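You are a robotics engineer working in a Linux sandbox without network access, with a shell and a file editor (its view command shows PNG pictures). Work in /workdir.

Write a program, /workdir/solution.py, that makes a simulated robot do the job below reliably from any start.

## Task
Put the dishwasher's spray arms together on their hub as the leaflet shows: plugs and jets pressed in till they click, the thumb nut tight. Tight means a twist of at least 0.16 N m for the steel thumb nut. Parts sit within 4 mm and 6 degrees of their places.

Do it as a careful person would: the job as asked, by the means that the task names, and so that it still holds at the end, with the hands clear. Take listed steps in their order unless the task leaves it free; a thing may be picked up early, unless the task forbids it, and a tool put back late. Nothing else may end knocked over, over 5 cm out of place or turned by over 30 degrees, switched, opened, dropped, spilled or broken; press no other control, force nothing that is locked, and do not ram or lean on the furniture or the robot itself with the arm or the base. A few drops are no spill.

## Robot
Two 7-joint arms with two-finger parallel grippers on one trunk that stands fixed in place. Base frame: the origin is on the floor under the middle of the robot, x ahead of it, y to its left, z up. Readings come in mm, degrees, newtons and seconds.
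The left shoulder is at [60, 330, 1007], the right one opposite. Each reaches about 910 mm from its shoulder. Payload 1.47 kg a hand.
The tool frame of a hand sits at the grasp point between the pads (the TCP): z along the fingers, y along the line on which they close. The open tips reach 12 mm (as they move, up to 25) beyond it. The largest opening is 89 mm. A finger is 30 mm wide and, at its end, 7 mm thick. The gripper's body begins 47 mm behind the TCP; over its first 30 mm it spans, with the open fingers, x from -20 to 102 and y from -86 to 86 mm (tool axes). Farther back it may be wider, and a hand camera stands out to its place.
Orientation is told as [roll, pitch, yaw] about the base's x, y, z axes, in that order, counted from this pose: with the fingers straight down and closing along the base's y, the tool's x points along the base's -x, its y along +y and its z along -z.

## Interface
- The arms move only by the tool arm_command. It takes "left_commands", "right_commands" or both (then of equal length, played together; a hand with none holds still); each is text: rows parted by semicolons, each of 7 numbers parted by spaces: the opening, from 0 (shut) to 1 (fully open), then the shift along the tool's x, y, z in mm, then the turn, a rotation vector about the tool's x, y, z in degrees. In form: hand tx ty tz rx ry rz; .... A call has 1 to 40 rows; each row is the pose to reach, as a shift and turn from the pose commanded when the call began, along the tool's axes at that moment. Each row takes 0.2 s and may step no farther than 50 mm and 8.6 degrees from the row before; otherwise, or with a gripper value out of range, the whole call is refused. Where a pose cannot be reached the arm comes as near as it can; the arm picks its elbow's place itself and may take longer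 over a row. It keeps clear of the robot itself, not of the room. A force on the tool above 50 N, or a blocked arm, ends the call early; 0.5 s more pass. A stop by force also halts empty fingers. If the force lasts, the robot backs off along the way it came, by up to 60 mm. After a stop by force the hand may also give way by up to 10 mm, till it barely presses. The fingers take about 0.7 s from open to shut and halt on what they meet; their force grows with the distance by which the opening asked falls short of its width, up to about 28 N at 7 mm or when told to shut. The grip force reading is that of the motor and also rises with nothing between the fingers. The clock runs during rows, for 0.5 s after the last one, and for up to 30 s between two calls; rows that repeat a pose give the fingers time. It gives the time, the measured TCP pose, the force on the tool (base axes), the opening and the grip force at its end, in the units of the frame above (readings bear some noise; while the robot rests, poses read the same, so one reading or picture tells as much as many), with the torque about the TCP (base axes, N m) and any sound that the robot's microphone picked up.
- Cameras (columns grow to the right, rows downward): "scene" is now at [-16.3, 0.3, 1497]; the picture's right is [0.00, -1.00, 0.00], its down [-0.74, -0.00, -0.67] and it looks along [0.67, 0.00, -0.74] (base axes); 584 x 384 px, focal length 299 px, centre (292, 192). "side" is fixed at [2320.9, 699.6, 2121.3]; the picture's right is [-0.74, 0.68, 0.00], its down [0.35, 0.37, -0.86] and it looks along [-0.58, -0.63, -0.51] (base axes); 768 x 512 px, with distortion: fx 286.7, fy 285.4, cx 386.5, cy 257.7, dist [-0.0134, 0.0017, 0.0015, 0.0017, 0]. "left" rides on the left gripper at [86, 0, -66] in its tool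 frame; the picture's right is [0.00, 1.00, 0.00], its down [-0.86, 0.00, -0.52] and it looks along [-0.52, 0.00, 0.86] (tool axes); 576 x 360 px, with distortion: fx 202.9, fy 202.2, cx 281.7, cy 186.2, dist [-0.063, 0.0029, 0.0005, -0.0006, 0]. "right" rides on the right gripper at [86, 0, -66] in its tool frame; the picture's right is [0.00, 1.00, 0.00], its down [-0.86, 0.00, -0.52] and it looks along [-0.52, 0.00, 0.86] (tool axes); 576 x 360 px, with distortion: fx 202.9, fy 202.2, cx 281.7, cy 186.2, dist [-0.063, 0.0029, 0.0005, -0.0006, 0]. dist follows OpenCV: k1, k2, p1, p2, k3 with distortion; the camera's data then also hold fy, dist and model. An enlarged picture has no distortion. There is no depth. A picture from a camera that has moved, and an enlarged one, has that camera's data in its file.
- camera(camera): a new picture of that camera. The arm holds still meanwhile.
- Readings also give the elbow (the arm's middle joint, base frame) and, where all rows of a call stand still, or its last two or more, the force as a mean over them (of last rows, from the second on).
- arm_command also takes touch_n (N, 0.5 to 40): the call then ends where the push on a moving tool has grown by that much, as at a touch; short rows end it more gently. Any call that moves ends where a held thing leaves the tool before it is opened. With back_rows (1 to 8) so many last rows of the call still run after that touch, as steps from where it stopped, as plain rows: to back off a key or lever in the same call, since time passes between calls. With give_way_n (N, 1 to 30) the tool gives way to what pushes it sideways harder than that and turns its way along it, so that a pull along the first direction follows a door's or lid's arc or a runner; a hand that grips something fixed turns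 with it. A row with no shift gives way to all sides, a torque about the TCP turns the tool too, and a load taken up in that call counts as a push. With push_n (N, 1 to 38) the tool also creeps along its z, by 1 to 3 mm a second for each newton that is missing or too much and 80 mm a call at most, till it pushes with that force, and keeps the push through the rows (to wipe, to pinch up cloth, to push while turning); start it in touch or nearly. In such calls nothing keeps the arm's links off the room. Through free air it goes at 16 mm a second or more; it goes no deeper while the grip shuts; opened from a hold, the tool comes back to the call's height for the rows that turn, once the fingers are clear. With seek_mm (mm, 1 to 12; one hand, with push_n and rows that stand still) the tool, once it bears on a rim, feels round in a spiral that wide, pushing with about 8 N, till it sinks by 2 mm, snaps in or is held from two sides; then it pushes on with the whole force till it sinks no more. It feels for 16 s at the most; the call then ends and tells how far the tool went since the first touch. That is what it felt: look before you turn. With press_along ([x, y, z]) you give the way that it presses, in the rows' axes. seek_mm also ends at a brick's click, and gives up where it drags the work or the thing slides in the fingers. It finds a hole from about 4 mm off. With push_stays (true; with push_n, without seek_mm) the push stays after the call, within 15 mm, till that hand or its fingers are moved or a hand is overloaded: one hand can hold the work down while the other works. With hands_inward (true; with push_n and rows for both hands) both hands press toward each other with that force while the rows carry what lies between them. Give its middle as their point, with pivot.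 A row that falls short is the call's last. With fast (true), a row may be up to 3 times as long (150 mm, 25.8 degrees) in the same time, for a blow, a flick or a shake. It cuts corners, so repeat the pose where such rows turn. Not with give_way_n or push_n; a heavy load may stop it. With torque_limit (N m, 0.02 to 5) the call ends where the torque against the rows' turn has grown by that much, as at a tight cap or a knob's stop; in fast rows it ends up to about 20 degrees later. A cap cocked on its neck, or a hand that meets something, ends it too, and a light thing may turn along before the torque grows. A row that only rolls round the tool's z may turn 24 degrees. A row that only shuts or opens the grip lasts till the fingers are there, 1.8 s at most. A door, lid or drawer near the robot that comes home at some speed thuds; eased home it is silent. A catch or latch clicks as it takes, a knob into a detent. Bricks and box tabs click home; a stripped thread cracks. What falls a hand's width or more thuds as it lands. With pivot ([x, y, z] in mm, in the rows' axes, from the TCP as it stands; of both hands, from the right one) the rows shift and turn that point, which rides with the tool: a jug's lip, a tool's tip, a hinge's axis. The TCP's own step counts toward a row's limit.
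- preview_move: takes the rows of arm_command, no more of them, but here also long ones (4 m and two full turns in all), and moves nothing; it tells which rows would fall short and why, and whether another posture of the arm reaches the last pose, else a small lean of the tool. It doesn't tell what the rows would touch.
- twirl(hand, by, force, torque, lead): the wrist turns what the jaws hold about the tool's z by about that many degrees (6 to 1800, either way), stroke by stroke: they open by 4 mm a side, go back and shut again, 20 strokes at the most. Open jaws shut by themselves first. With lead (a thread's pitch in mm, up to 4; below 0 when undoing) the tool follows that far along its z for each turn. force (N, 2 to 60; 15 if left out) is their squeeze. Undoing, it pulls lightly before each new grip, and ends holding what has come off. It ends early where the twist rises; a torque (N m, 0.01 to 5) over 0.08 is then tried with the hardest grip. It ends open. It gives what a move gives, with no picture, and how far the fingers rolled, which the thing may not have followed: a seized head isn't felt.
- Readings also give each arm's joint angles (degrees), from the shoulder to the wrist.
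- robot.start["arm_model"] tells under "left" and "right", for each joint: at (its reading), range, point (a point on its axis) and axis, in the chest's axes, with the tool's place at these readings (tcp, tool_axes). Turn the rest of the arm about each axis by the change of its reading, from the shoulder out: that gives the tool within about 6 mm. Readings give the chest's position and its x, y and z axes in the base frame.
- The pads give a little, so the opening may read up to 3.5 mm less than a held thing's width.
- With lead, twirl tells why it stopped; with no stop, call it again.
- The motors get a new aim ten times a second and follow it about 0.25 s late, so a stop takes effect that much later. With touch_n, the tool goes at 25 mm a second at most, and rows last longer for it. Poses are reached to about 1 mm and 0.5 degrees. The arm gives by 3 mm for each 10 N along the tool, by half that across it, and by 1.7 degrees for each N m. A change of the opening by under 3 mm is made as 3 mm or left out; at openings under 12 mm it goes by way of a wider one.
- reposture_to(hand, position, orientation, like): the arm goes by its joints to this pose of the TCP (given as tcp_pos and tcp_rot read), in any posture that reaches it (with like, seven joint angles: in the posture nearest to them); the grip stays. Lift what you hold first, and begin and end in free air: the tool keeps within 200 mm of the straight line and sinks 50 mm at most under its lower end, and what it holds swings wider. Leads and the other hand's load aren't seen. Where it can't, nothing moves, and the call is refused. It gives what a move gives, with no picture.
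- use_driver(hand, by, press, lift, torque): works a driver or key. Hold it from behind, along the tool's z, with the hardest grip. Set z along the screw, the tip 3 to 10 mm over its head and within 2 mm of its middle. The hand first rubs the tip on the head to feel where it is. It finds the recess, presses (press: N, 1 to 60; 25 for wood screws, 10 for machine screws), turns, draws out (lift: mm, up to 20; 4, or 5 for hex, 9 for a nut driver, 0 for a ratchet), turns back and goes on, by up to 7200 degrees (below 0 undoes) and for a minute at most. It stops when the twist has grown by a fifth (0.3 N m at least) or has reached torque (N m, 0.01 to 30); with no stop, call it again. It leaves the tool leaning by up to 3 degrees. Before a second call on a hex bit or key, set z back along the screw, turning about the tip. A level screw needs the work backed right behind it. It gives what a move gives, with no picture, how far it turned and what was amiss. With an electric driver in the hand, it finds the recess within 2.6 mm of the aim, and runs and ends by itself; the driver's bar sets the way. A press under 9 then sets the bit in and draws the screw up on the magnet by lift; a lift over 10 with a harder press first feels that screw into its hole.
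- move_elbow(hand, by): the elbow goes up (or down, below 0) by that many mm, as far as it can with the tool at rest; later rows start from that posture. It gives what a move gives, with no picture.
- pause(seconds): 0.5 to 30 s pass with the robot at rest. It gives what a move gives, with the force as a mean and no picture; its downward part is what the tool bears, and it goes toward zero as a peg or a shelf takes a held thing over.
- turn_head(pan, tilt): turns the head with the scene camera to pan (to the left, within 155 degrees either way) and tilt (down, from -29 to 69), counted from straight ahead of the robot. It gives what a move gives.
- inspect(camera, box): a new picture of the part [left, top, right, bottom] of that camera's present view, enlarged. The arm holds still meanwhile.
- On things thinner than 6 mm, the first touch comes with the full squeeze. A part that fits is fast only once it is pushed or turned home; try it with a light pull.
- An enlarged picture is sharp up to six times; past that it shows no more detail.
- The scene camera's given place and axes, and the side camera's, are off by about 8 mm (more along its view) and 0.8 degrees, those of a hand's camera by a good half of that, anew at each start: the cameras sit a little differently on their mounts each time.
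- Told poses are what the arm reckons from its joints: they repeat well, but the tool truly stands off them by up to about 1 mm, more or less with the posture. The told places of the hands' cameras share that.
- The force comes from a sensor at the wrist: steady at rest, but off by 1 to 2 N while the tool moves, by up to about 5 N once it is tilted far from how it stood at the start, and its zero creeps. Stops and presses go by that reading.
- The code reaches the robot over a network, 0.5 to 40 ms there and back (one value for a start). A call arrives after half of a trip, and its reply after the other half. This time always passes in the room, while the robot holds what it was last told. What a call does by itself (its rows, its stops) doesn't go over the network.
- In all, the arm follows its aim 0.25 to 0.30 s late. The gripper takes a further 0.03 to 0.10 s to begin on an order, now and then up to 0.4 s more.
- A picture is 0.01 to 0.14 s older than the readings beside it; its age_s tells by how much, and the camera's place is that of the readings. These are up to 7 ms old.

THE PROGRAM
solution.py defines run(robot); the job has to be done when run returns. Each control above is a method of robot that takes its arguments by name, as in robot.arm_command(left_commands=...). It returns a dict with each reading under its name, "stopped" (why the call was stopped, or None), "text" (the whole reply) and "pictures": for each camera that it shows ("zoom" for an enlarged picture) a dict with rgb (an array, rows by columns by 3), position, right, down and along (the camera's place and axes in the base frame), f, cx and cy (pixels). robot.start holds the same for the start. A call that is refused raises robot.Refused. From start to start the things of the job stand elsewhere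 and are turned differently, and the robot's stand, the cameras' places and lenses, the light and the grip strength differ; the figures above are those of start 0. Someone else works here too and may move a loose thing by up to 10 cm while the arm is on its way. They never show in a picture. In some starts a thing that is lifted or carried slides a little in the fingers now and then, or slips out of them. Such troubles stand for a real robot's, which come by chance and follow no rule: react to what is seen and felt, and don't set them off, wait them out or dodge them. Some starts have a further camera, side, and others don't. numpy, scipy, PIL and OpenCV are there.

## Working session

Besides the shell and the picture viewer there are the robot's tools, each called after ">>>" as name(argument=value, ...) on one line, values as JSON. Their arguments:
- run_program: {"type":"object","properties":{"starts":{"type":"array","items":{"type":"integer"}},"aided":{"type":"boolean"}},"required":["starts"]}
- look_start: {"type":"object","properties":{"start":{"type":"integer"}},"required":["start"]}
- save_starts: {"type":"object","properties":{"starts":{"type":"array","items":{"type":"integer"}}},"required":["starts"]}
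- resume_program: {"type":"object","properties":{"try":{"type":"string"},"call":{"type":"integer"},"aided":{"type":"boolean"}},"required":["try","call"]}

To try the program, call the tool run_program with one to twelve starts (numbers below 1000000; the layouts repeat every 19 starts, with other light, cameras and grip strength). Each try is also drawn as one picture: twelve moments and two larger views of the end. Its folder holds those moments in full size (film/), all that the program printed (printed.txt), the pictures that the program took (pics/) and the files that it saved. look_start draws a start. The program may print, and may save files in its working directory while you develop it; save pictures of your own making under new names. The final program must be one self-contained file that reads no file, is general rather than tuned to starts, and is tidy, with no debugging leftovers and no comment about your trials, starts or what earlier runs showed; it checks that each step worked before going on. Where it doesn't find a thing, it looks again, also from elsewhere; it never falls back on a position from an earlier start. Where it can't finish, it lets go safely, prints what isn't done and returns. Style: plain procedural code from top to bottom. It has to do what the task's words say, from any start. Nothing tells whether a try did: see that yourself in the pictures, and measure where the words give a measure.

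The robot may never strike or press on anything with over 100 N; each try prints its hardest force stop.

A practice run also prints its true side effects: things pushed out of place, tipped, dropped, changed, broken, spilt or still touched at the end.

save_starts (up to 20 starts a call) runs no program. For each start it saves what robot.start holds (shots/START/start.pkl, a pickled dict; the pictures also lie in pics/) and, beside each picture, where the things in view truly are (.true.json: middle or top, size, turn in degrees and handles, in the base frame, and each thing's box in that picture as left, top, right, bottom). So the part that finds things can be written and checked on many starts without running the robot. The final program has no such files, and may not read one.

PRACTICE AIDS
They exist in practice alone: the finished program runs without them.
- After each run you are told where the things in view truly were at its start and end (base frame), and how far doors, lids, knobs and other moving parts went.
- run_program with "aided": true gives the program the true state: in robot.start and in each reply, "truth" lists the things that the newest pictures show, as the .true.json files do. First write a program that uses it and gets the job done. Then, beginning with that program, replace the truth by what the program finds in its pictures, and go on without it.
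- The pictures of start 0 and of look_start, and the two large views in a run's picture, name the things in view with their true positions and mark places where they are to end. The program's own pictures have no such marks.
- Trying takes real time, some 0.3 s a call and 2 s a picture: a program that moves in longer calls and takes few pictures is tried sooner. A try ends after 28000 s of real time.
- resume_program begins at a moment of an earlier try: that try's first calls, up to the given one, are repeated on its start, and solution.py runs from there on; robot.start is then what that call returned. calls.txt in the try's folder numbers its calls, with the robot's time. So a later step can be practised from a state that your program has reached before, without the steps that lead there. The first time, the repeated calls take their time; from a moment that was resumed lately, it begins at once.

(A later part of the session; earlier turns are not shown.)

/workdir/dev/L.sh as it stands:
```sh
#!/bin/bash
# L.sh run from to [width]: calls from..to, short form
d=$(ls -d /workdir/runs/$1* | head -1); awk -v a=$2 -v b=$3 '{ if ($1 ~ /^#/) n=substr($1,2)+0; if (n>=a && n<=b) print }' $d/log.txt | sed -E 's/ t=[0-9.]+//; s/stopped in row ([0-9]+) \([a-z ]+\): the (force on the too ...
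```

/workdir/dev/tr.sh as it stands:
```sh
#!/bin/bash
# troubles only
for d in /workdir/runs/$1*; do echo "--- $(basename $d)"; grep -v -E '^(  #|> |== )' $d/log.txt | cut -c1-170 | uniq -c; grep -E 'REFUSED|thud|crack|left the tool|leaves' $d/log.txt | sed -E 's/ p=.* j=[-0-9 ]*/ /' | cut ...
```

>>> run_program(starts=[0,1,2,4], aided=true)

```text
start 0: the program ran to its end; ended at 876 s after 598 calls; force stops 0; side effects: none; picture: runs/027_start0/film.png
truly, at the start (base frame, mm): spray arm hub middle [777.0, 122.0, 805.0], turned -91.0 degrees; bearing ring middle [600.0, -178.0, 750.0], turned -1.0 degrees; thick wash arm middle [592.0, 141.0, 763.0], turned -91.0 degrees; thin rinse arm middle [522.0, 143.0, 762.0], turned -91.0 degrees; end plug middle [662.0, -181.0, 761.0], turned -1.0 degrees; end plug middle [661.0, -250.0, 761.0], turned 179.0 degrees; blue rinse jet middle [725.0, -182.0, 758.0], turned -1.0 degrees; blue rinse jet middle [779.0, -254.0, 758.0], turned -1.0 degrees; yellow rinse jet middle [724.0, -252.0, 758.0], turned -1.0 degrees; yellow rinse jet middle [780.0, -184.0, 758.0], turned -1.0 degrees; steel thumb nut middle [599.0, -252.0, 753.0], turned -1.0 degrees; spray arm tray middle [558.0, 142.0, 747.0], turned -91.0 degrees; jet tray middle [695.0, -217.0, 747.0], turned -91.0 degrees
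truly, at the end (base frame, mm): spray arm hub middle [735.0, 83.0, 805.0], turned -92.0 degrees; bearing ring middle [735.0, 83.0, 781.0], turned 10.0 degrees; thick wash arm middle [735.0, 83.0, 806.0], turned -91.0 degrees; thin rinse arm middle [735.0, 83.0, 843.0], turned -91.0 degrees; end plug middle [738.0, 291.0, 806.0], turned 179.0 degrees; end plug middle [733.0, -126.0, 806.0], turned -1.0 degrees; blue rinse jet middle [738.0, 253.0, 859.0], turned 0.0 degrees; blue rinse jet middle [732.0, -87.0, 859.0], turned -20.0 degrees; yellow rinse jet middle [736.0, 163.0, 859.0], turned -1.0 degrees; yellow rinse jet middle [734.0, 3.0, 859.0], turned -20.0 degrees; steel thumb nut middle [735.0, 83.0, 871.0], turned -15.0 degrees; spray arm tray middle [558.0, 142.0, 747.0], turned -91.0 degrees; jet tray middle [695.0, -216.0, 747.0], turned -92.0 degrees

start 1: the program ran to its end; ended at 1096 s after 749 calls; force stops 0; side effects: none; picture: runs/027_start1/film.png
truly, at the start (base frame, mm): spray arm hub middle [763.0, 133.0, 805.0], turned -91.0 degrees; bearing ring middle [539.0, -188.0, 750.0], turned -6.0 degrees; thick wash arm middle [615.0, 192.0, 763.0], turned -91.0 degrees; thin rinse arm middle [545.0, 193.0, 762.0], turned -91.0 degrees; end plug middle [600.0, -197.0, 761.0], turned -6.0 degrees; end plug middle [593.0, -265.0, 761.0], turned 174.0 degrees; blue rinse jet middle [663.0, -203.0, 758.0], turned -6.0 degrees; blue rinse jet middle [710.0, -278.0, 758.0], turned -6.0 degrees; yellow rinse jet middle [655.0, -273.0, 758.0], turned -6.0 degrees; yellow rinse jet middle [717.0, -209.0, 758.0], turned -6.0 degrees; steel thumb nut middle [531.0, -261.0, 753.0], turned -6.0 degrees; jet tray middle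 [629.0, -235.0, 747.0], turned -96.0 degrees; spray arm tray middle [581.0, 192.0, 747.0], turned -91.0 degrees
truly, at the end (base frame, mm): spray arm hub middle [739.0, 75.0, 805.0], turned -109.0 degrees; bearing ring middle [739.0, 74.0, 781.0], turned -5.0 degrees; thick wash arm middle [739.0, 75.0, 806.0], turned -91.0 degrees; thin rinse arm middle [739.0, 75.0, 843.0], turned -93.0 degrees; end plug middle [744.0, 284.0, 806.0], turned 179.0 degrees; end plug middle [735.0, -134.0, 806.0], turned -1.0 degrees; blue rinse jet middle [748.0, 245.0, 859.0], turned -10.0 degrees; blue rinse jet middle [731.0, -95.0, 859.0], turned -31.0 degrees; yellow rinse jet middle [743.0, 155.0, 859.0], turned -11.0 degrees; yellow rinse jet middle [736.0, -5.0, 859.0], turned -29.0 degrees; steel thumb nut middle [739.0, 75.0, 871.0], turned -41.0 degrees; jet tray middle [630.0, -235.0, 747.0], turned -96.0 degrees; spray arm tray middle [581.0, 192.0, 747.0], turned -91.0 degrees

start 2: the program ran to its end; ended at 1007 s after 798 calls; force stops 0; side effects: sa small on the floor; picture: runs/027_start2/film.png
truly, at the start (base frame, mm): spray arm hub middle [770.0, 124.0, 805.0], turned -95.0 degrees; bearing ring middle [549.0, -192.0, 750.0], turned 15.0 degrees; thick wash arm middle [606.0, 225.0, 763.0], turned -92.0 degrees; thin rinse arm middle [536.0, 228.0, 762.0], turned -92.0 degrees; end plug middle [609.0, -178.0, 761.0], turned 15.0 degrees; end plug middle [627.0, -245.0, 761.0], turned -165.0 degrees; blue rinse jet middle [670.0, -161.0, 758.0], turned 15.0 degrees; blue rinse jet middle [741.0, -214.0, 758.0], turned 15.0 degrees; yellow rinse jet middle [688.0, -228.0, 758.0], turned 15.0 degrees; yellow rinse jet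 middle [723.0, -147.0, 758.0], turned 15.0 degrees; steel thumb nut middle [568.0, -263.0, 753.0], turned 15.0 degrees; spray arm tray middle [572.0, 227.0, 747.0], turned -92.0 degrees; jet tray middle [650.0, -203.0, 747.0], turned -75.0 degrees
truly, at the end (base frame, mm): spray arm hub middle [489.0, -382.0, 805.0], turned 78.0 degrees; bearing ring middle [489.0, -383.0, 781.0], turned -158.0 degrees; thick wash arm middle [489.0, -382.0, 806.0], turned 117.0 degrees; thin rinse arm middle [489.0, -383.0, 843.0], turned 124.0 degrees; end plug middle [586.0, -567.0, 806.0], turned 27.0 degrees; end plug middle [393.0, -197.0, 806.0], turned -153.0 degrees; blue rinse jet middle [584.0, -523.0, 859.0], turned -132.0 degrees; blue rinse jet middle [394.0, -242.0, 859.0], turned -152.0 degrees; yellow rinse jet middle [534.0, -449.0, 859.0], turned -132.0 degrees; yellow rinse jet middle [445.0, -316.0, 859.0], turned -158.0 degrees; steel thumb nut middle [489.0, -382.0, 871.0], turned -160.0 degrees; spray arm tray middle [555.0, 226.0, 747.0], turned -96.0 degrees

start 4: the program ran to its end; ended at 1004 s after 677 calls; force stops 0; side effects: none; picture: runs/027_start4/film.png
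truly, at the start (base frame, mm): spray arm hub middle [765.0, 196.0, 805.0], turned -99.0 degrees; bearing ring middle [526.0, -57.0, 750.0], turned -2.0 degrees; thick wash arm middle [597.0, 299.0, 763.0], turned -91.0 degrees; thin rinse arm middle [527.0, 301.0, 762.0], turned -91.0 degrees; end plug middle [588.0, -61.0, 761.0], turned -2.0 degrees; end plug middle [586.0, -130.0, 761.0], turned 179.0 degrees; blue rinse jet middle [651.0, -62.0, 758.0], turned -2.0 degrees; blue rinse jet middle [704.0, -134.0, 758.0], turned -2.0 degrees; yellow rinse jet middle [649.0, -132.0, 758.0], turned -2.0 degrees; yellow rinse jet middle [706.0, -64.0, 758.0], turned -2.0 degrees; steel thumb nut middle [524.0, -131.0, 753.0], turned -2.0 degrees; jet tray middle [620.0, -97.0, 747.0], turned -92.0 degrees; spray arm tray middle [563.0, 300.0, 747.0], turned -91.0 degrees
truly, at the end (base frame, mm): spray arm hub middle [723.0, 83.0, 805.0], turned -103.0 degrees; bearing ring middle [724.0, 82.0, 781.0], turned -12.0 degrees; thick wash arm middle [724.0, 83.0, 806.0], turned -90.0 degrees; thin rinse arm middle [724.0, 83.0, 843.0], turned -91.0 degrees; end plug middle [726.0, 291.0, 806.0], turned 180.0 degrees; end plug middle [722.0, -126.0, 806.0], turned 0.0 degrees; blue rinse jet middle [722.0, -87.0, 859.0], turned -42.0 degrees; blue rinse jet middle [726.0, 253.0, 859.0], turned 0.0 degrees; yellow rinse jet middle [725.0, 163.0, 859.0], turned -18.0 degrees; yellow rinse jet middle [723.0, 3.0, 859.0], turned -43.0 degrees; steel thumb nut middle [723.0, 83.0, 871.0], turned -38.0 degrees; spray arm tray middle [563.0, 300.0, 747.0], turned -91.0 degrees; jet tray middle [620.0, -97.0, 747.0], turned -92.0 degrees
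```

```bash
cd /workdir; dev/tr.sh 027
```

```text
--- 027_start0
      1 !! moved spray arm hub [777.0, 122.0, 805.0] [735.0, 83.0, 805.0] -91.0
== end # 598 cpu 20
--- 027_start1
      1 !! moved spray arm hub [763.0, 133.0, 805.0] [744.0, 88.0, 805.0] -94.0
      1 the plugs: the plug did not go into the tube
      1 the thumb nut: the nut is not where it was
      1 !! moved spray arm hub [744.0, 87.0, 805.0] [739.0, 75.0, 805.0] -109.0
  #90 reposture_to REFUSED it found no way there; nothing moved
== end # 749 cpu 26
--- 027_start2
      1 !! moved spray arm hub [770.0, 124.0, 805.0] [743.0, 86.0, 805.0] -92.0
      1 the thumb nut: the nut did not get tight
      1 the thumb nut: the nut slipped out of the fingers
      1 !! moved spray arm hub [743.0, 86.0, 805.0] [489.0, -382.0, 805.0] 78.0
      1 !! moved spray arm tray [572.0, 227.0, 747.0] [555.0, 226.0, 747.0] -96.0
      5 the thumb nut: no nut was found
      1 Not done: the thumb nut, lining the arms up
  #89 reposture_to REFUSED it found no way there; nothing moved
  #655 t=921.0 r heard: thud | stopped in row 19 (right hand): the arm was blocked; the commanded pose is now the measured one
== end # 798 cpu 30
--- 027_start4
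      1 !! moved spray arm hub [765.0, 196.0, 805.0] [727.0, 89.0, 805.0] -98.0
      1 the thin arm: the thin arm did not go onto the spindle
      1 the thumb nut: the nut is not where it was
      1 !! moved spray arm hub [728.0, 89.0, 805.0] [723.0, 83.0, 805.0] -103.0
== end # 677 cpu 25
```

```bash
cd /workdir; grep -H '== the thumb' runs/027*/log.txt; n=$(grep '== the thumb' runs/027_start2/log.txt | sed -E 's/.*# ([0-9]+).*/\1/'); T=1 dev/L.sh 027_start2 $((n+24)) $((n+56)) 140; echo ...; T=1 dev/L.sh 027_start2 640 657 170
```

```text
runs/027_start0/log.txt:== the thumb nut # 440 cpu 17
runs/027_start1/log.txt:== the thumb nut # 454 cpu 18
runs/027_start2/log.txt:== the thumb nut # 438 cpu 18
runs/027_start4/log.txt:== the thumb nut # 469 cpu 18
  #462 r p=739.8 81.3 913.1 r=0.2 39.8 -118.9 F=-0.4 0.1 -1.4 T=0.01 -0.08 -0.04 w=33.6 
> 131 see_held right q=[0.65] nut mid=[-10.2  -0.3  21.5] pitch=39.2 err=[-0.5  0.6 -0.9] tyaw=70.0 tilt=0
  #464 r p=740 80.5 907.5 r=-0.1 39.1 -118.6 F=-0.4 0.1 -1.3 T=-0.01 -0.06 -0.04 w=33.6 
  #465 r p=739.9 80.5 904.3 r=-0.1 39.1 -118.6 F=-0.3 0.1 -1.5 T=0.01 -0.06 -0.04 w=33.6 
  #466 r p=739.7 81.4 902.1 r=0.5 39.4 -118.2 F=-0.2 0.2 -1.4 T=0.01 -0.05 -0.03 w=33.6 
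  #467 r p=739.8 81.5 900.6 r=0.4 39.4 -118.3 F=-0.7 -0.1 -0.8 T=0.04 -0.07 -0.02 w=33.6 STOP3 force on the tool changed
  #468 r p=736.1 84.7 900.6 r=0.6 39.6 -165.3 F=0.2 2.6 0.9 T=-0.17 -0.14 -0.02 w=32.6 right hand out of reach, approached as far as the arm
  #469 r p=737.3 83.3 899.5 r=0.4 39.2 -165.4 F=0.3 0.4 0.1 T=-0.09 0.03 -0.03 w=48.3 
  #470 r p=740.5 82.1 901.9 r=0.2 40.3 -108.5 F=-0.5 0.1 -0.6 T=0.03 -0.07 -0.06 w=48.3 
  #471 r p=741 81.8 902 r=0.4 40.4 -108.5 F=2.8 1.5 -0.6 T=0.04 -0.08 -0.04 w=32.6 
  #472 r p=737.9 85.5 901.7 r=0.3 40.5 -165.7 F=5.2 4.6 -0.1 T=-0.1 -0.08 -0.01 w=32.6 right hand out of reach, approached as far as the arm
  #473 r p=737.9 85.6 901.8 r=0.4 40.5 -165.7 F=0 0.4 0 T=-0.08 0 -0.03 w=48.3 
  #474 r p=741.3 81.9 901.2 r=-0.4 39.9 -109.5 F=-0.5 0.2 -0.7 T=0.01 -0.08 -0.06 w=48.3 
  #475 r p=741.5 81.8 901.4 r=-0.4 39.9 -109.5 F=-0.5 0.1 -0.7 T=0.03 -0.06 -0.05 w=33.3 
  #476 r p=737.8 85.1 901.1 r=-0.4 40.2 -166.6 F=3.6 1.8 -0.1 T=-0.09 -0.11 0.02 w=33.3 right hand out of reach, approached as far as the ar
  #477 r p=737.3 85 901.5 r=-0.4 40.2 -166.6 F=0.1 0.4 0 T=-0.09 0.01 -0.04 w=48.0 
  #478 r p=743.2 83.6 901.3 r=-0.3 40 -108.9 F=-0.4 0.2 -0.7 T=0.02 -0.07 -0.05 w=48.0 
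  #479 r p=742 84.4 901.4 r=-0.4 40 -108.8 F=-3.1 0.4 -0.4 T=0.03 -0.03 -0.04 w=33.3 
  #480 r p=741 85.8 901.4 r=-0.3 40 -164.2 F=-2.2 -1.5 -0.1 T=-0.09 0.06 0 w=33.3 right hand out of reach, approached as far as the arm can:
  #481 r p=741.5 86.2 901.3 r=-0.3 40.1 -163.9 F=0.3 0.3 -0.1 T=-0.07 0.02 -0.02 w=48.3 
  #482 r p=742 83.5 900.8 r=0 39.9 -108.3 F=-0.4 0 -0.5 T=0.02 -0.07 -0.05 w=48.3 
  #483 r p=741.7 83.7 900.9 r=-0.1 39.9 -108.3 F=-1.8 0.3 -0.5 T=0.02 -0.06 -0.06 w=33.6 
  #484 r p=739.9 85.8 900.6 r=0.1 40.2 -164 F=0.7 -2.2 0.8 T=-0.07 0.03 -0.03 w=33.6 right hand out of reach, approached as far as the arm c
  #485 r p=738.9 87.6 900.9 r=0.1 40.2 -164 F=0.1 0.4 0.2 T=-0.09 0.03 -0.03 w=48.0 
  #486 r p=742.6 82.2 900.6 r=-0.3 40 -108.6 F=-0.6 0.3 -0.5 T=0 -0.09 -0.06 w=48.0 
  #487 r p=741.6 82.8 900.8 r=-0.4 40 -108.6 F=-3.1 0.5 -0.4 T=0.04 0.01 -0.03 w=33.9 
  #488 r p=739.1 85.4 900.6 r=-0.3 39.9 -164.5 F=-4.5 -2.2 0.3 T=-0.1 0.06 0 w=33.9 right hand out of reach, approached as far as the arm ca
  #489 r p=739 85.3 900.6 r=-0.3 40 -164.5 F=0.2 0.4 0 T=-0.07 0.01 -0.02 w=48.0 
  #490 r p=742.3 82.9 900.5 r=-0.1 40.4 -108.8 F=-0.4 0.1 -0.5 T=0.03 -0.08 -0.05 w=48.0 
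  #491 r p=741.7 83.3 900.4 r=-0.2 40.4 -108.8 F=-2.6 0.6 -0.5 T=0.03 0 -0.02 w=33.9 
  #492 r p=739.4 85.7 900.1 r=-0.2 40.4 -165.8 F=-1.4 3.1 0.2 T=-0.1 0.03 0.02 w=33.9 right hand out of reach, approached as far as the arm 
  #493 r p=740.6 83.6 900.3 r=-0.2 40.4 -166.3 F=0.4 0.2 0 T=-0.06 0.04 -0.01 w=48.3 
  #494 r p=740.5 82.4 900.2 r=0.2 40 -108.2 F=-0.3 0.1 -0.6 T=0.02 -0.05 -0.04 w=48.3 
...
  #640 r p=738.4 75.5 894.2 r=0.1 40.9 -172.5 F=0.4 0.6 0.4 T=-0.09 0.09 -0.05 w=32.6 right hand out of reach, approached as far as the arm can: row 1 (row 1: joint 1 at 
  #641 r p=738.4 75.5 894.2 r=0.1 40.9 -172.5 F=0.6 0.4 0.4 T=-0.09 0.11 -0.05 w=48.0 
  #642 r p=738.4 75.5 894.2 r=0.1 40.9 -172.5 F=0.5 0.4 0.4 T=-0.08 0.1 -0.04 w=48.0 right hand out of reach, approached as far as the arm can: row 1 (row 1: joint 1 at i
  #643 r p=738.4 75.5 894.2 r=0.1 40.9 -172.5 F=0.5 0.5 0.3 T=-0.09 0.07 -0.04 w=32.6 
  #644 r p=738.4 75.5 894.2 r=0.1 40.9 -172.5 F=0.5 0.5 0.3 T=-0.09 0.08 -0.03 w=32.6 right hand out of reach, approached as far as the arm can: row 1 (row 1: joint 1 at 
  #645 r p=738.4 75.5 894.2 r=0 40.9 -172.5 F=0.5 0.4 0.3 T=-0.09 0.08 -0.04 w=48.0 
  #646 r p=738.4 75.5 894.2 r=0 40.9 -172.5 F=0.6 0.4 0.4 T=-0.09 0.1 -0.04 w=48.0 right hand out of reach, approached as far as the arm can: row 1 (row 1: joint 1 at its
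  #647 r p=738.4 75.5 894.3 r=0.1 40.9 -172.5 F=0.5 0.5 0.5 T=-0.1 0.09 -0.04 w=32.6 
  #648 r p=738.4 75.5 894.3 r=0.1 40.9 -172.5 F=0.5 0.6 0.4 T=-0.1 0.09 -0.05 w=32.6 right hand out of reach, approached as far as the arm can: row 1 (row 1: joint 1 at i
  #649 r p=738.4 75.5 894.3 r=0 40.9 -172.5 F=0.5 0.4 0.3 T=-0.09 0.08 -0.04 w=48.0 
  #650 r p=738.4 75.5 894.3 r=0 40.9 -172.5 F=0.6 0.5 0.4 T=-0.1 0.1 -0.04 w=48.0 right hand out of reach, approached as far as the arm can: row 1 (row 1: joint 1 at its 
  #651 r p=738.3 75.5 894.3 r=0.1 40.9 -172.5 F=0.5 0.4 0.4 T=-0.09 0.09 -0.04 w=32.6 
  #652 r p=738.3 75.5 894.3 r=0.1 40.9 -172.5 F=0.5 0.4 0.3 T=-0.1 0.08 -0.03 w=32.6 right hand out of reach, approached as far as the arm can: row 2 (row 2: joint 1 at i
the thumb nut: the nut did not get tight
  #653 r p=738.3 75.5 894.3 r=0.1 40.9 -172.5 F=0.5 0.3 0.5 T=-0.08 0.1 -0.02 w=32.6 right hand out of reach, approached as far as the arm can: row 1 (row 1: joint 1 at i
  #654 r p=738.3 75.5 894.3 r=0.1 40.9 -172.5 F=0.5 0.4 0.5 T=-0.09 0.09 -0.03 w=32.6 right hand out of reach, approached as far as the arm can: row 1 (row 1: joint 1 at 
  #655 r p=496.6 -354.7 914.4 r=1 10.9 173.3 F=1.1 -0.9 -1.1 T=0.04 0.13 0.02 w=0.0 heard: thud | stopped in row 19 (right hand): the arm was blocked; the commanded pose 
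the thumb nut: the nut slipped out of the fingers
  #656 r p=497.5 -353.5 919.9 r=1.4 11.1 173.3 F=0.7 0.7 0.4 T=-0.11 0.12 -0.02 w=0.0 
  #657 r p=570.7 -199.8 1010.7 r=-0.2 33 179.6 F=0.9 0.6 0.1 T=-0.12 0.1 -0.04 w=89.0 
```

```bash
cd /workdir && ls && wc -l src/* && cat src/00_head.py src/05_shapes.py src/10_geometry.py src/20_fit.py
```

```text
__pycache__
dev
pics
runs
shots
solution.py
src
start0
    6 src/00_head.py
   49 src/05_shapes.py
   52 src/10_geometry.py
  210 src/20_fit.py
  147 src/30_motion.py
  265 src/40_see.py
  620 src/50_steps.py
 1349 total
import cv2
import numpy as np
from scipy.optimize import least_squares
from scipy.spatial.transform import Rotation

X, Y, Z = np.eye(3)


def drum(low, high, radius, at=0.0):
    """An upright cylinder (foot, axis, length, radius); with no height, just a circle."""
    return at * X + low * Z, Z, high - low, radius


def tube(start, end, radius, height):
    return start * X + height * Z, X, end - start, radius


# The parts' shapes in mm. Each goes into its seat along its -z, with its origin in front.
SOCKETS = (170, -170, 80, -80)
JET = [drum(0, 9, 4), drum(9, 20, 8), drum(25, 25, 5), drum(25, 25, 1.5)]
SHAPES = {
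    'hub': [drum(1, 7.5, 85), drum(11, 11, 30), drum(20, 35, 21.8), drum(35, 120, 8), drum(122.5, 122.5, 7),
            drum(122.5, 128, 4), drum(129, 129, 2.9)],
    'ring': [drum(0, 12, 19.8), drum(12, 12, 8.5)],
    'thick arm': [drum(0, 38, 23.7), drum(38, 38, 8.7), tube(-205, 205, 15.2, 19),
                  tube(-205, -205, 11.8, 19), tube(205, 205, 11.8, 19)],
    'thin arm': [drum(0, 36, 17.7), drum(36, 36, 8.7), tube(-202, 202, 6, 18)]
                + [part for at in SOCKETS for part in (drum(20, 29.5, 8.2, at), drum(29.5, 29.5, 4.9, at))],
    'plug': [drum(0, 0, 10), drum(2, 11, 11.4), drum(11, 27, 16.8), drum(29, 29, 15)],
    'blue jet': JET,
    'yellow jet': JET,
    'nut': [drum(0, 15.5, 16.8), drum(17, 17, 15.7)],
}
OPEN_END = [drum(-150, 0, 15.2), drum(0, 0, 11.8)]
PLUGGED_END = [drum(-150, 5, 15.2), drum(1, 17, 16.8), drum(19, 19, 15)]
EMPTY_SOCKET = [drum(0, 0, 8.2), drum(0, 0, 4.9)]
FILLED_SOCKET = [drum(1, 12, 8), drum(17, 17, 5), drum(17, 17, 1.5)]
HEIGHT = {'ring': 12, 'thick arm': 38, 'thin arm': 36, 'plug': 29, 'blue jet': 25, 'yellow jet': 25, 'nut': 17}
WIDTH = {'ring': 40, 'thick arm': 48, 'thin arm': 36, 'plug': 34, 'blue jet': 16, 'yellow jet': 16, 'nut': 34}
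SEAT = {'ring': 35, 'thick arm': 47, 'thin arm': 85, 'nut': 122}  # undersides above the table, once mounted
GRIP_HEIGHT = {'ring': 2.5, 'thick arm': 18, 'thin arm': 16, 'blue jet': 11.5, 'yellow jet': 11.5, 'nut': 4.5}
HUB_RADIUS, STUD_TOP, TRAY_FLOOR, TUBE_HEIGHT, TUBE_END, PLUG_STUB, SOCKET_TOP = 85, 129, 4, 19, 205, 11, 29.5
PITCH = 1.25
TIGHT = 0.16  # N m

SHOULDER = {'left': np.array([60.0, 330.0, 1007.0]), 'right': np.array([60.0, -330.0, 1007.0])}
HANDS = ('right', 'left')
SIDE = {'left': 1, 'right': -1}
OTHER = {'left': 'right', 'right': 'left'}

state = {}


class Trouble(Exception):
    """A step didn't work out; it may be tried again."""


# ---------------------------------------------------------------- geometry

def turn(axis, degrees):
    return Rotation.from_rotvec(np.multiply(axis, degrees), degrees=True).as_matrix()


def rotvec(R):
    return Rotation.from_matrix(R).as_rotvec(degrees=True)


def heading(degrees):
    return turn(Z, degrees) @ X


def bearing(vector):
    return np.degrees(np.arctan2(vector[1], vector[0]))


def wrap(degrees, period=360):
    return (degrees + period / 2) % period - period / 2


def level(vector):
    return np.array([vector[0], vector[1], 0.0])


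def leaning(toward, lean):
    """Tool axes: fingers down, leaning toward a bearing, the camera on the upper side."""
    return turn(Z, toward) @ turn(Y, -lean) @ np.diag([1.0, -1.0, -1.0])


def tip_length(width):
    """How far the fingertips reach beyond the TCP at this opening."""
    return np.sqrt(55 ** 2 - (width / 2 - 8.9) ** 2) - 30.0


def lowest_corner(R, width):
    """The lowest corner of the pads, from the TCP."""
    return R @ np.array([-15.0 if R[2, 0] > 0 else 15.0, 0.0, tip_length(width)])


def radial(hand, point):
    return bearing(point - SHOULDER[hand])


def slack(hand, p, R):
    """How many mm of reach the arm has to spare at this pose."""
    wrist = p - 247 * R[:, 2] - SHOULDER[hand]
    along = wrist @ R[:, 2]
    return 645 - np.hypot(along, np.linalg.norm(wrist - along * R[:, 2]) - 76)


# ---------------------------------------------------------------- fitting shapes to pictures

def placed(shape, p, R):
    """A shape's drums, moved by p and R."""
    return [(p + R @ foot, R @ axis, length, radius) for foot, axis, length, radius in shape]


def hidden(points, eye, drums):
    """Which points have one of the drums between them and the eye."""
    result = np.zeros(len(points), bool)
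    sight = eye - points
    for foot, axis, length, radius in drums:
        if length < 1:
            continue
        height, climb = (points - foot) @ axis, sight @ axis + 1e-9
        off, drift = points - foot - np.outer(height, axis), sight - np.outer(climb, axis)
        a, b = (drift * drift).sum(1) + 1e-9, (off * drift).sum(1)
        root = np.sqrt(np.maximum(b * b - a * ((off * off).sum(1) - (radius - 0.25) ** 2), 0))
        ends = np.sort([(0.25 - height) / climb, (length - 0.25 - height) / climb], axis=0)
        enter = np.maximum(np.maximum((-b - root) / a, ends[0]), 0)
        result |= enter < np.minimum(np.minimum((root - b) / a, ends[1]), 1)
    return result


def outline(drums, eye, screens, spacing):
    """Points and tangents of the rims and flanks of the drums that the eye can see."""
    points, tangents = [], []
    for foot, axis, length, radius in drums:
        across = np.cross(axis, eye - foot) + 1e-9
        across /= np.linalg.norm(across)
        facing = np.cross(across, axis)
        count = int(np.clip(2 * np.pi * radius / spacing, 12, 80))
        angles = (np.arange(count)[:, None] + 0.5) * 2 * np.pi / count
        for height in {0, length}:
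            points.append(foot + height * axis + radius * (np.cos(angles) * facing + np.sin(angles) * across))
            tangents.append(np.cos(angles) * across - np.sin(angles) * facing)
        near = radius / ((eye - foot) @ facing + 1e-9)
        if length > 4 and near < 0.9:
            count = int(np.clip(length / spacing / 2, 2, 100))
            heights = (np.arange(count)[:, None] + 0.5) * length / count
            for side in (-across, across):
                points.append(foot + heights * axis + radius * (near * facing + np.sqrt(1 - near * near) * side))
                tangents.append(np.tile(axis, (count, 1)))
    points, tangents = np.vstack(points), np.vstack(tangents)
    seen = ~hidden(points, eye, list(drums) + list(screens))
    return points[seen], tangents[seen]


def project(view, points):
    d = (points - view['eye']) @ view['axes'].T
    return view['centre'] + view['f'] * d[..., :2] / np.maximum(d[..., 2:], 1.0)


def in_picture(view, points):
    pixels = project(view, points)
    return ((pixels > 0) & (pixels < view['free'].shape[::-1])).all(-1)


def sight_point(view, pixel, z):
    """Where the line of sight through a pixel meets the height z."""
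    ray = np.append((pixel - view['centre']) / view['f'], 1.0) @ view['axes']
    return view['eye'] + ray * (z - view['eye'][2]) / min(ray[2], -0.01)


def pixel_size(view, point):
    return max((point - view['eye']) @ view['axes'][2], 30.0) / view['f']


def normals_in(view, points, tangents):
    along = project(view, points + 0.1 * tangents) - project(view, points)
    return along[:, ::-1] * [1, -1] / (np.linalg.norm(along, axis=1, keepdims=True) + 1e-9)


def sample(image, pixels):
    """The image's values at these pixels; zero outside it."""
    flat = (pixels.reshape(-1, pixels.shape[-2], 2) - 0.5).astype(np.float32)
    return cv2.remap(image, flat, None, cv2.INTER_LINEAR).reshape(pixels.shape[:-1] + image.shape[2:])


def edge_field(view, blur):
    """Per pixel: the strength (0 to 1) of the edge there, as a vector at twice its normal's angle."""
    blur = max(0.7, round(blur * 2) / 2)
    if blur not in view['fields']:
        image = cv2.GaussianBlur(view['tone'], (0, 0), blur)
        gx, gy = (cv2.Sobel(image, -1, dx, 1 - dx, scale=0.125) for dx in (1, 0))
        xx, xy, yy = (gx * gx).sum(2), (gx * gy).sum(2), (gy * gy).sum(2)
        floor = 4 * np.median(xx + yy) + (0.012 / blur) ** 2
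        view['fields'][blur] = np.dstack([xx - yy, 2 * xy]) / (xx + yy + floor)[..., None]
    return view['fields'][blur]


def sweep(view, shape, p, R, reach, step, screens=(), plane=(X, Y)):
    """Slides a shape's outline over a grid round p. Gives the places and how well each lies on edges."""
    points, tangents = outline(placed(shape, p, R), view['eye'], screens, 3 * step)
    ticks = np.arange(-(reach // step), reach // step + 1) * step
    shifts = ticks[:, None, None] * plane[0] + ticks[None, :, None] * plane[1]
    inside = in_picture(view, points)
    if inside.sum() < 4:
        return p + shifts, np.zeros(shifts.shape[:2])
    points, tangents = points[inside], tangents[inside]
    n = normals_in(view, points, tangents)
    doubled = np.column_stack([n[:, 0] ** 2 - n[:, 1] ** 2, 2 * n[:, 0] * n[:, 1]])
    pixels = project(view, points + shifts[:, :, None])
    free = sample(view['free'], pixels)
    match = (sample(edge_field(view, 0.6 * step / pixel_size(view, p)), pixels) * doubled).sum(-1) * free
    return p + shifts, match.sum(-1) / np.maximum(free.sum(-1), 0.6 * len(points))


def best_of(view, shape, poses, reach, step, screens=(), plane=(X, Y)):
    """The best (score, p, R) of the sweeps round several poses."""
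    best = (-1.0,) + tuple(poses[0])
    for p, R in poses:
        places, scores = sweep(view, shape, p, R, reach, step, screens, plane)
        if scores.max() > best[0]:
            best = scores.max(), places.reshape(-1, 3)[scores.argmax()], R
    return best


def find_edges(view, points, tangents, span):
    """Per outline point: its pixel, its normal, the way to the nearest clear edge, and that edge's strength."""
    pixels, normals = project(view, points), normals_in(view, points, tangents)
    ticks = np.arange(-np.ceil(2 * span) - 3, np.ceil(2 * span) + 4) / 2
    probes = pixels[:, None] + normals[:, None] * ticks[:, None]
    sideways = normals[:, None, ::-1] * [1.5, -1.5]
    profile = sum(sample(view['smooth'], probes + k * sideways) for k in (-1, 0, 1)) / 3
    slope = np.linalg.norm(profile[:, 4:] - profile[:, :-4], axis=2) / 2
    ticks = ticks[2:-2]
    middle = slope[:, 1:-1]
    peaks = (middle >= slope[:, :-2]) & (middle > slope[:, 2:])
    pick = (peaks * middle * np.exp(-1.2 * (ticks[1:-1] / span) ** 2)).argmax(1)
    row = np.arange(len(points))
    before, top, after = slope[row, pick], middle[row, pick], slope[row, pick + 2]
    way = ticks[pick + 1] + 0.25 * np.clip((after - before) / (2 * top - before - after + 1e-9), -1, 1)
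    strength = peaks[row, pick] * top ** 2 / (top ** 2 + view['grain'] ** 2)
    return pixels, normals, way, strength


def fit(view, shape, p, R, freedom, screens=(), frame=np.eye(3), span=2.5):
    """Pulls a shape onto the picture's edges. Gives (quality, p, R).

    freedom tells how far it may plausibly shift along (mm) and turn about (degrees) the frame's axes;
    quality is the share of its outline that ends up on an edge."""
    freedom, total, quality = np.array(freedom, float), np.zeros(6), 0.0
    size = pixel_size(view, p)
    for reach in (span, span, 0.7 * span, 0.45 * span, 0.8, 0.8, 0.6, 0.6):
        points, tangents = outline(placed(shape, p, R), view['eye'], screens, 7 * size)
        count = in_picture(view, points).sum()
        free = sample(view['free'], project(view, points)) > 0.9 if count else []
        if np.sum(free) < 12:
            return 0.0, p, R
        points, tangents = points[free], tangents[free]
        reach = max(reach / size, 2.0)
        pixels, normals, way, strength = find_edges(view, points, tangents, reach)
        motions = list(frame.T) + [np.cross(axis, points - p) * np.pi / 180 for axis in frame.T]
        slopes = np.column_stack([((project(view, points + 0.1 * m) - pixels) * normals).sum(1) * 10
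                                  for m in motions]) * freedom
        change = np.zeros(6)
        for _ in range(4):
            weight = strength / (1 + ((way - slopes @ change) / (0.4 * reach)) ** 2) ** 2 * (size / 0.6) ** 2
            change = np.linalg.solve(slopes.T @ (slopes * weight[:, None]) + np.eye(6),
                                     slopes.T @ (weight * way) - total)
        total += change
        p, R = p + frame @ (change * freedom)[:3], turn(frame @ (change * freedom)[3:], 1) @ R
        close = np.exp(-((way - slopes @ change) / max(0.5 / size, 1.0)) ** 2)
        quality = (strength * close).sum() / max(len(points), 0.5 * count)
    return quality, p, R


def make_view(picture, correction):
    """Readies a picture for fitting, with the camera's place corrected."""
    axes = np.array([picture['right'], picture['down'], picture['along']], float)
    tone = np.sqrt(np.asarray(picture['rgb'], np.float32) / 255 + 0.01)
    smooth = cv2.GaussianBlur(tone, (0, 0), 1.0)
    return {'eye': np.array(picture['position'], float) + correction[:3] @ axes,
            'axes': turn(correction[3:], 1).T @ axes, 'f': picture['f'],
            'centre': np.array([picture['cx'], picture['cy']]), 'rgb': picture['rgb'], 'tone': tone,
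            'smooth': smooth, 'fields': {}, 'free': np.ones(tone.shape[:2], np.float32),
            'grain': 0.003 + 1.2 * np.median(np.linalg.norm(smooth[2:] - smooth[:-2], axis=2))}


def block_out(view, points):
    """Marks the hull of these points as a part of the picture that shows nothing of the table."""
    cv2.fillConvexPoly(view['free'], cv2.convexHull(project(view, points).astype(np.int32)), 0.0)


def block_hand(view, p, R, width):
    tip = tip_length(width)
    boxes = [(-20, 25, -90, 90, -80, -47)]
    for side in (-1, 1):
        for x, inner, outer, front in ((15.5, -0.5, 8, 0.5), (15.5, 4, 14, -14), (15, 2, 40, -36)):
            boxes.append((-x, x, side * (width / 2 + inner), side * (width / 2 + outer), -50, tip + front))
    for box in boxes:
        corners = np.array([[x, y, z] for x in box[0:2] for y in box[2:4] for z in box[4:6]], float)
        block_out(view, p + corners @ R.T)


def solve_mount(sightings):
    """From one point's fits in many views: the camera's shift and turn on its mount, the point, the misfit."""
    def misses(unknown):
        result = []
        for eye, axes, point in sightings:
            told = axes @ (point - eye)
            miss = turn(unknown[3:6], 1) @ told + unknown[:3] - axes @ (unknown[6:] - eye)
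            ray = told / np.linalg.norm(told)
            result.append((miss - 0.8 * ray * (miss @ ray)) / 0.4)
        return np.concatenate(result + [unknown[:3] / 4, unknown[3:6] / 0.45])
    best = least_squares(misses, np.append(np.zeros(6), sightings[0][2]), loss='soft_l1', f_scale=2.0)
    return best.x[:6], best.x[6:], 0.4 * np.abs(best.fun[:-6]).max()
```

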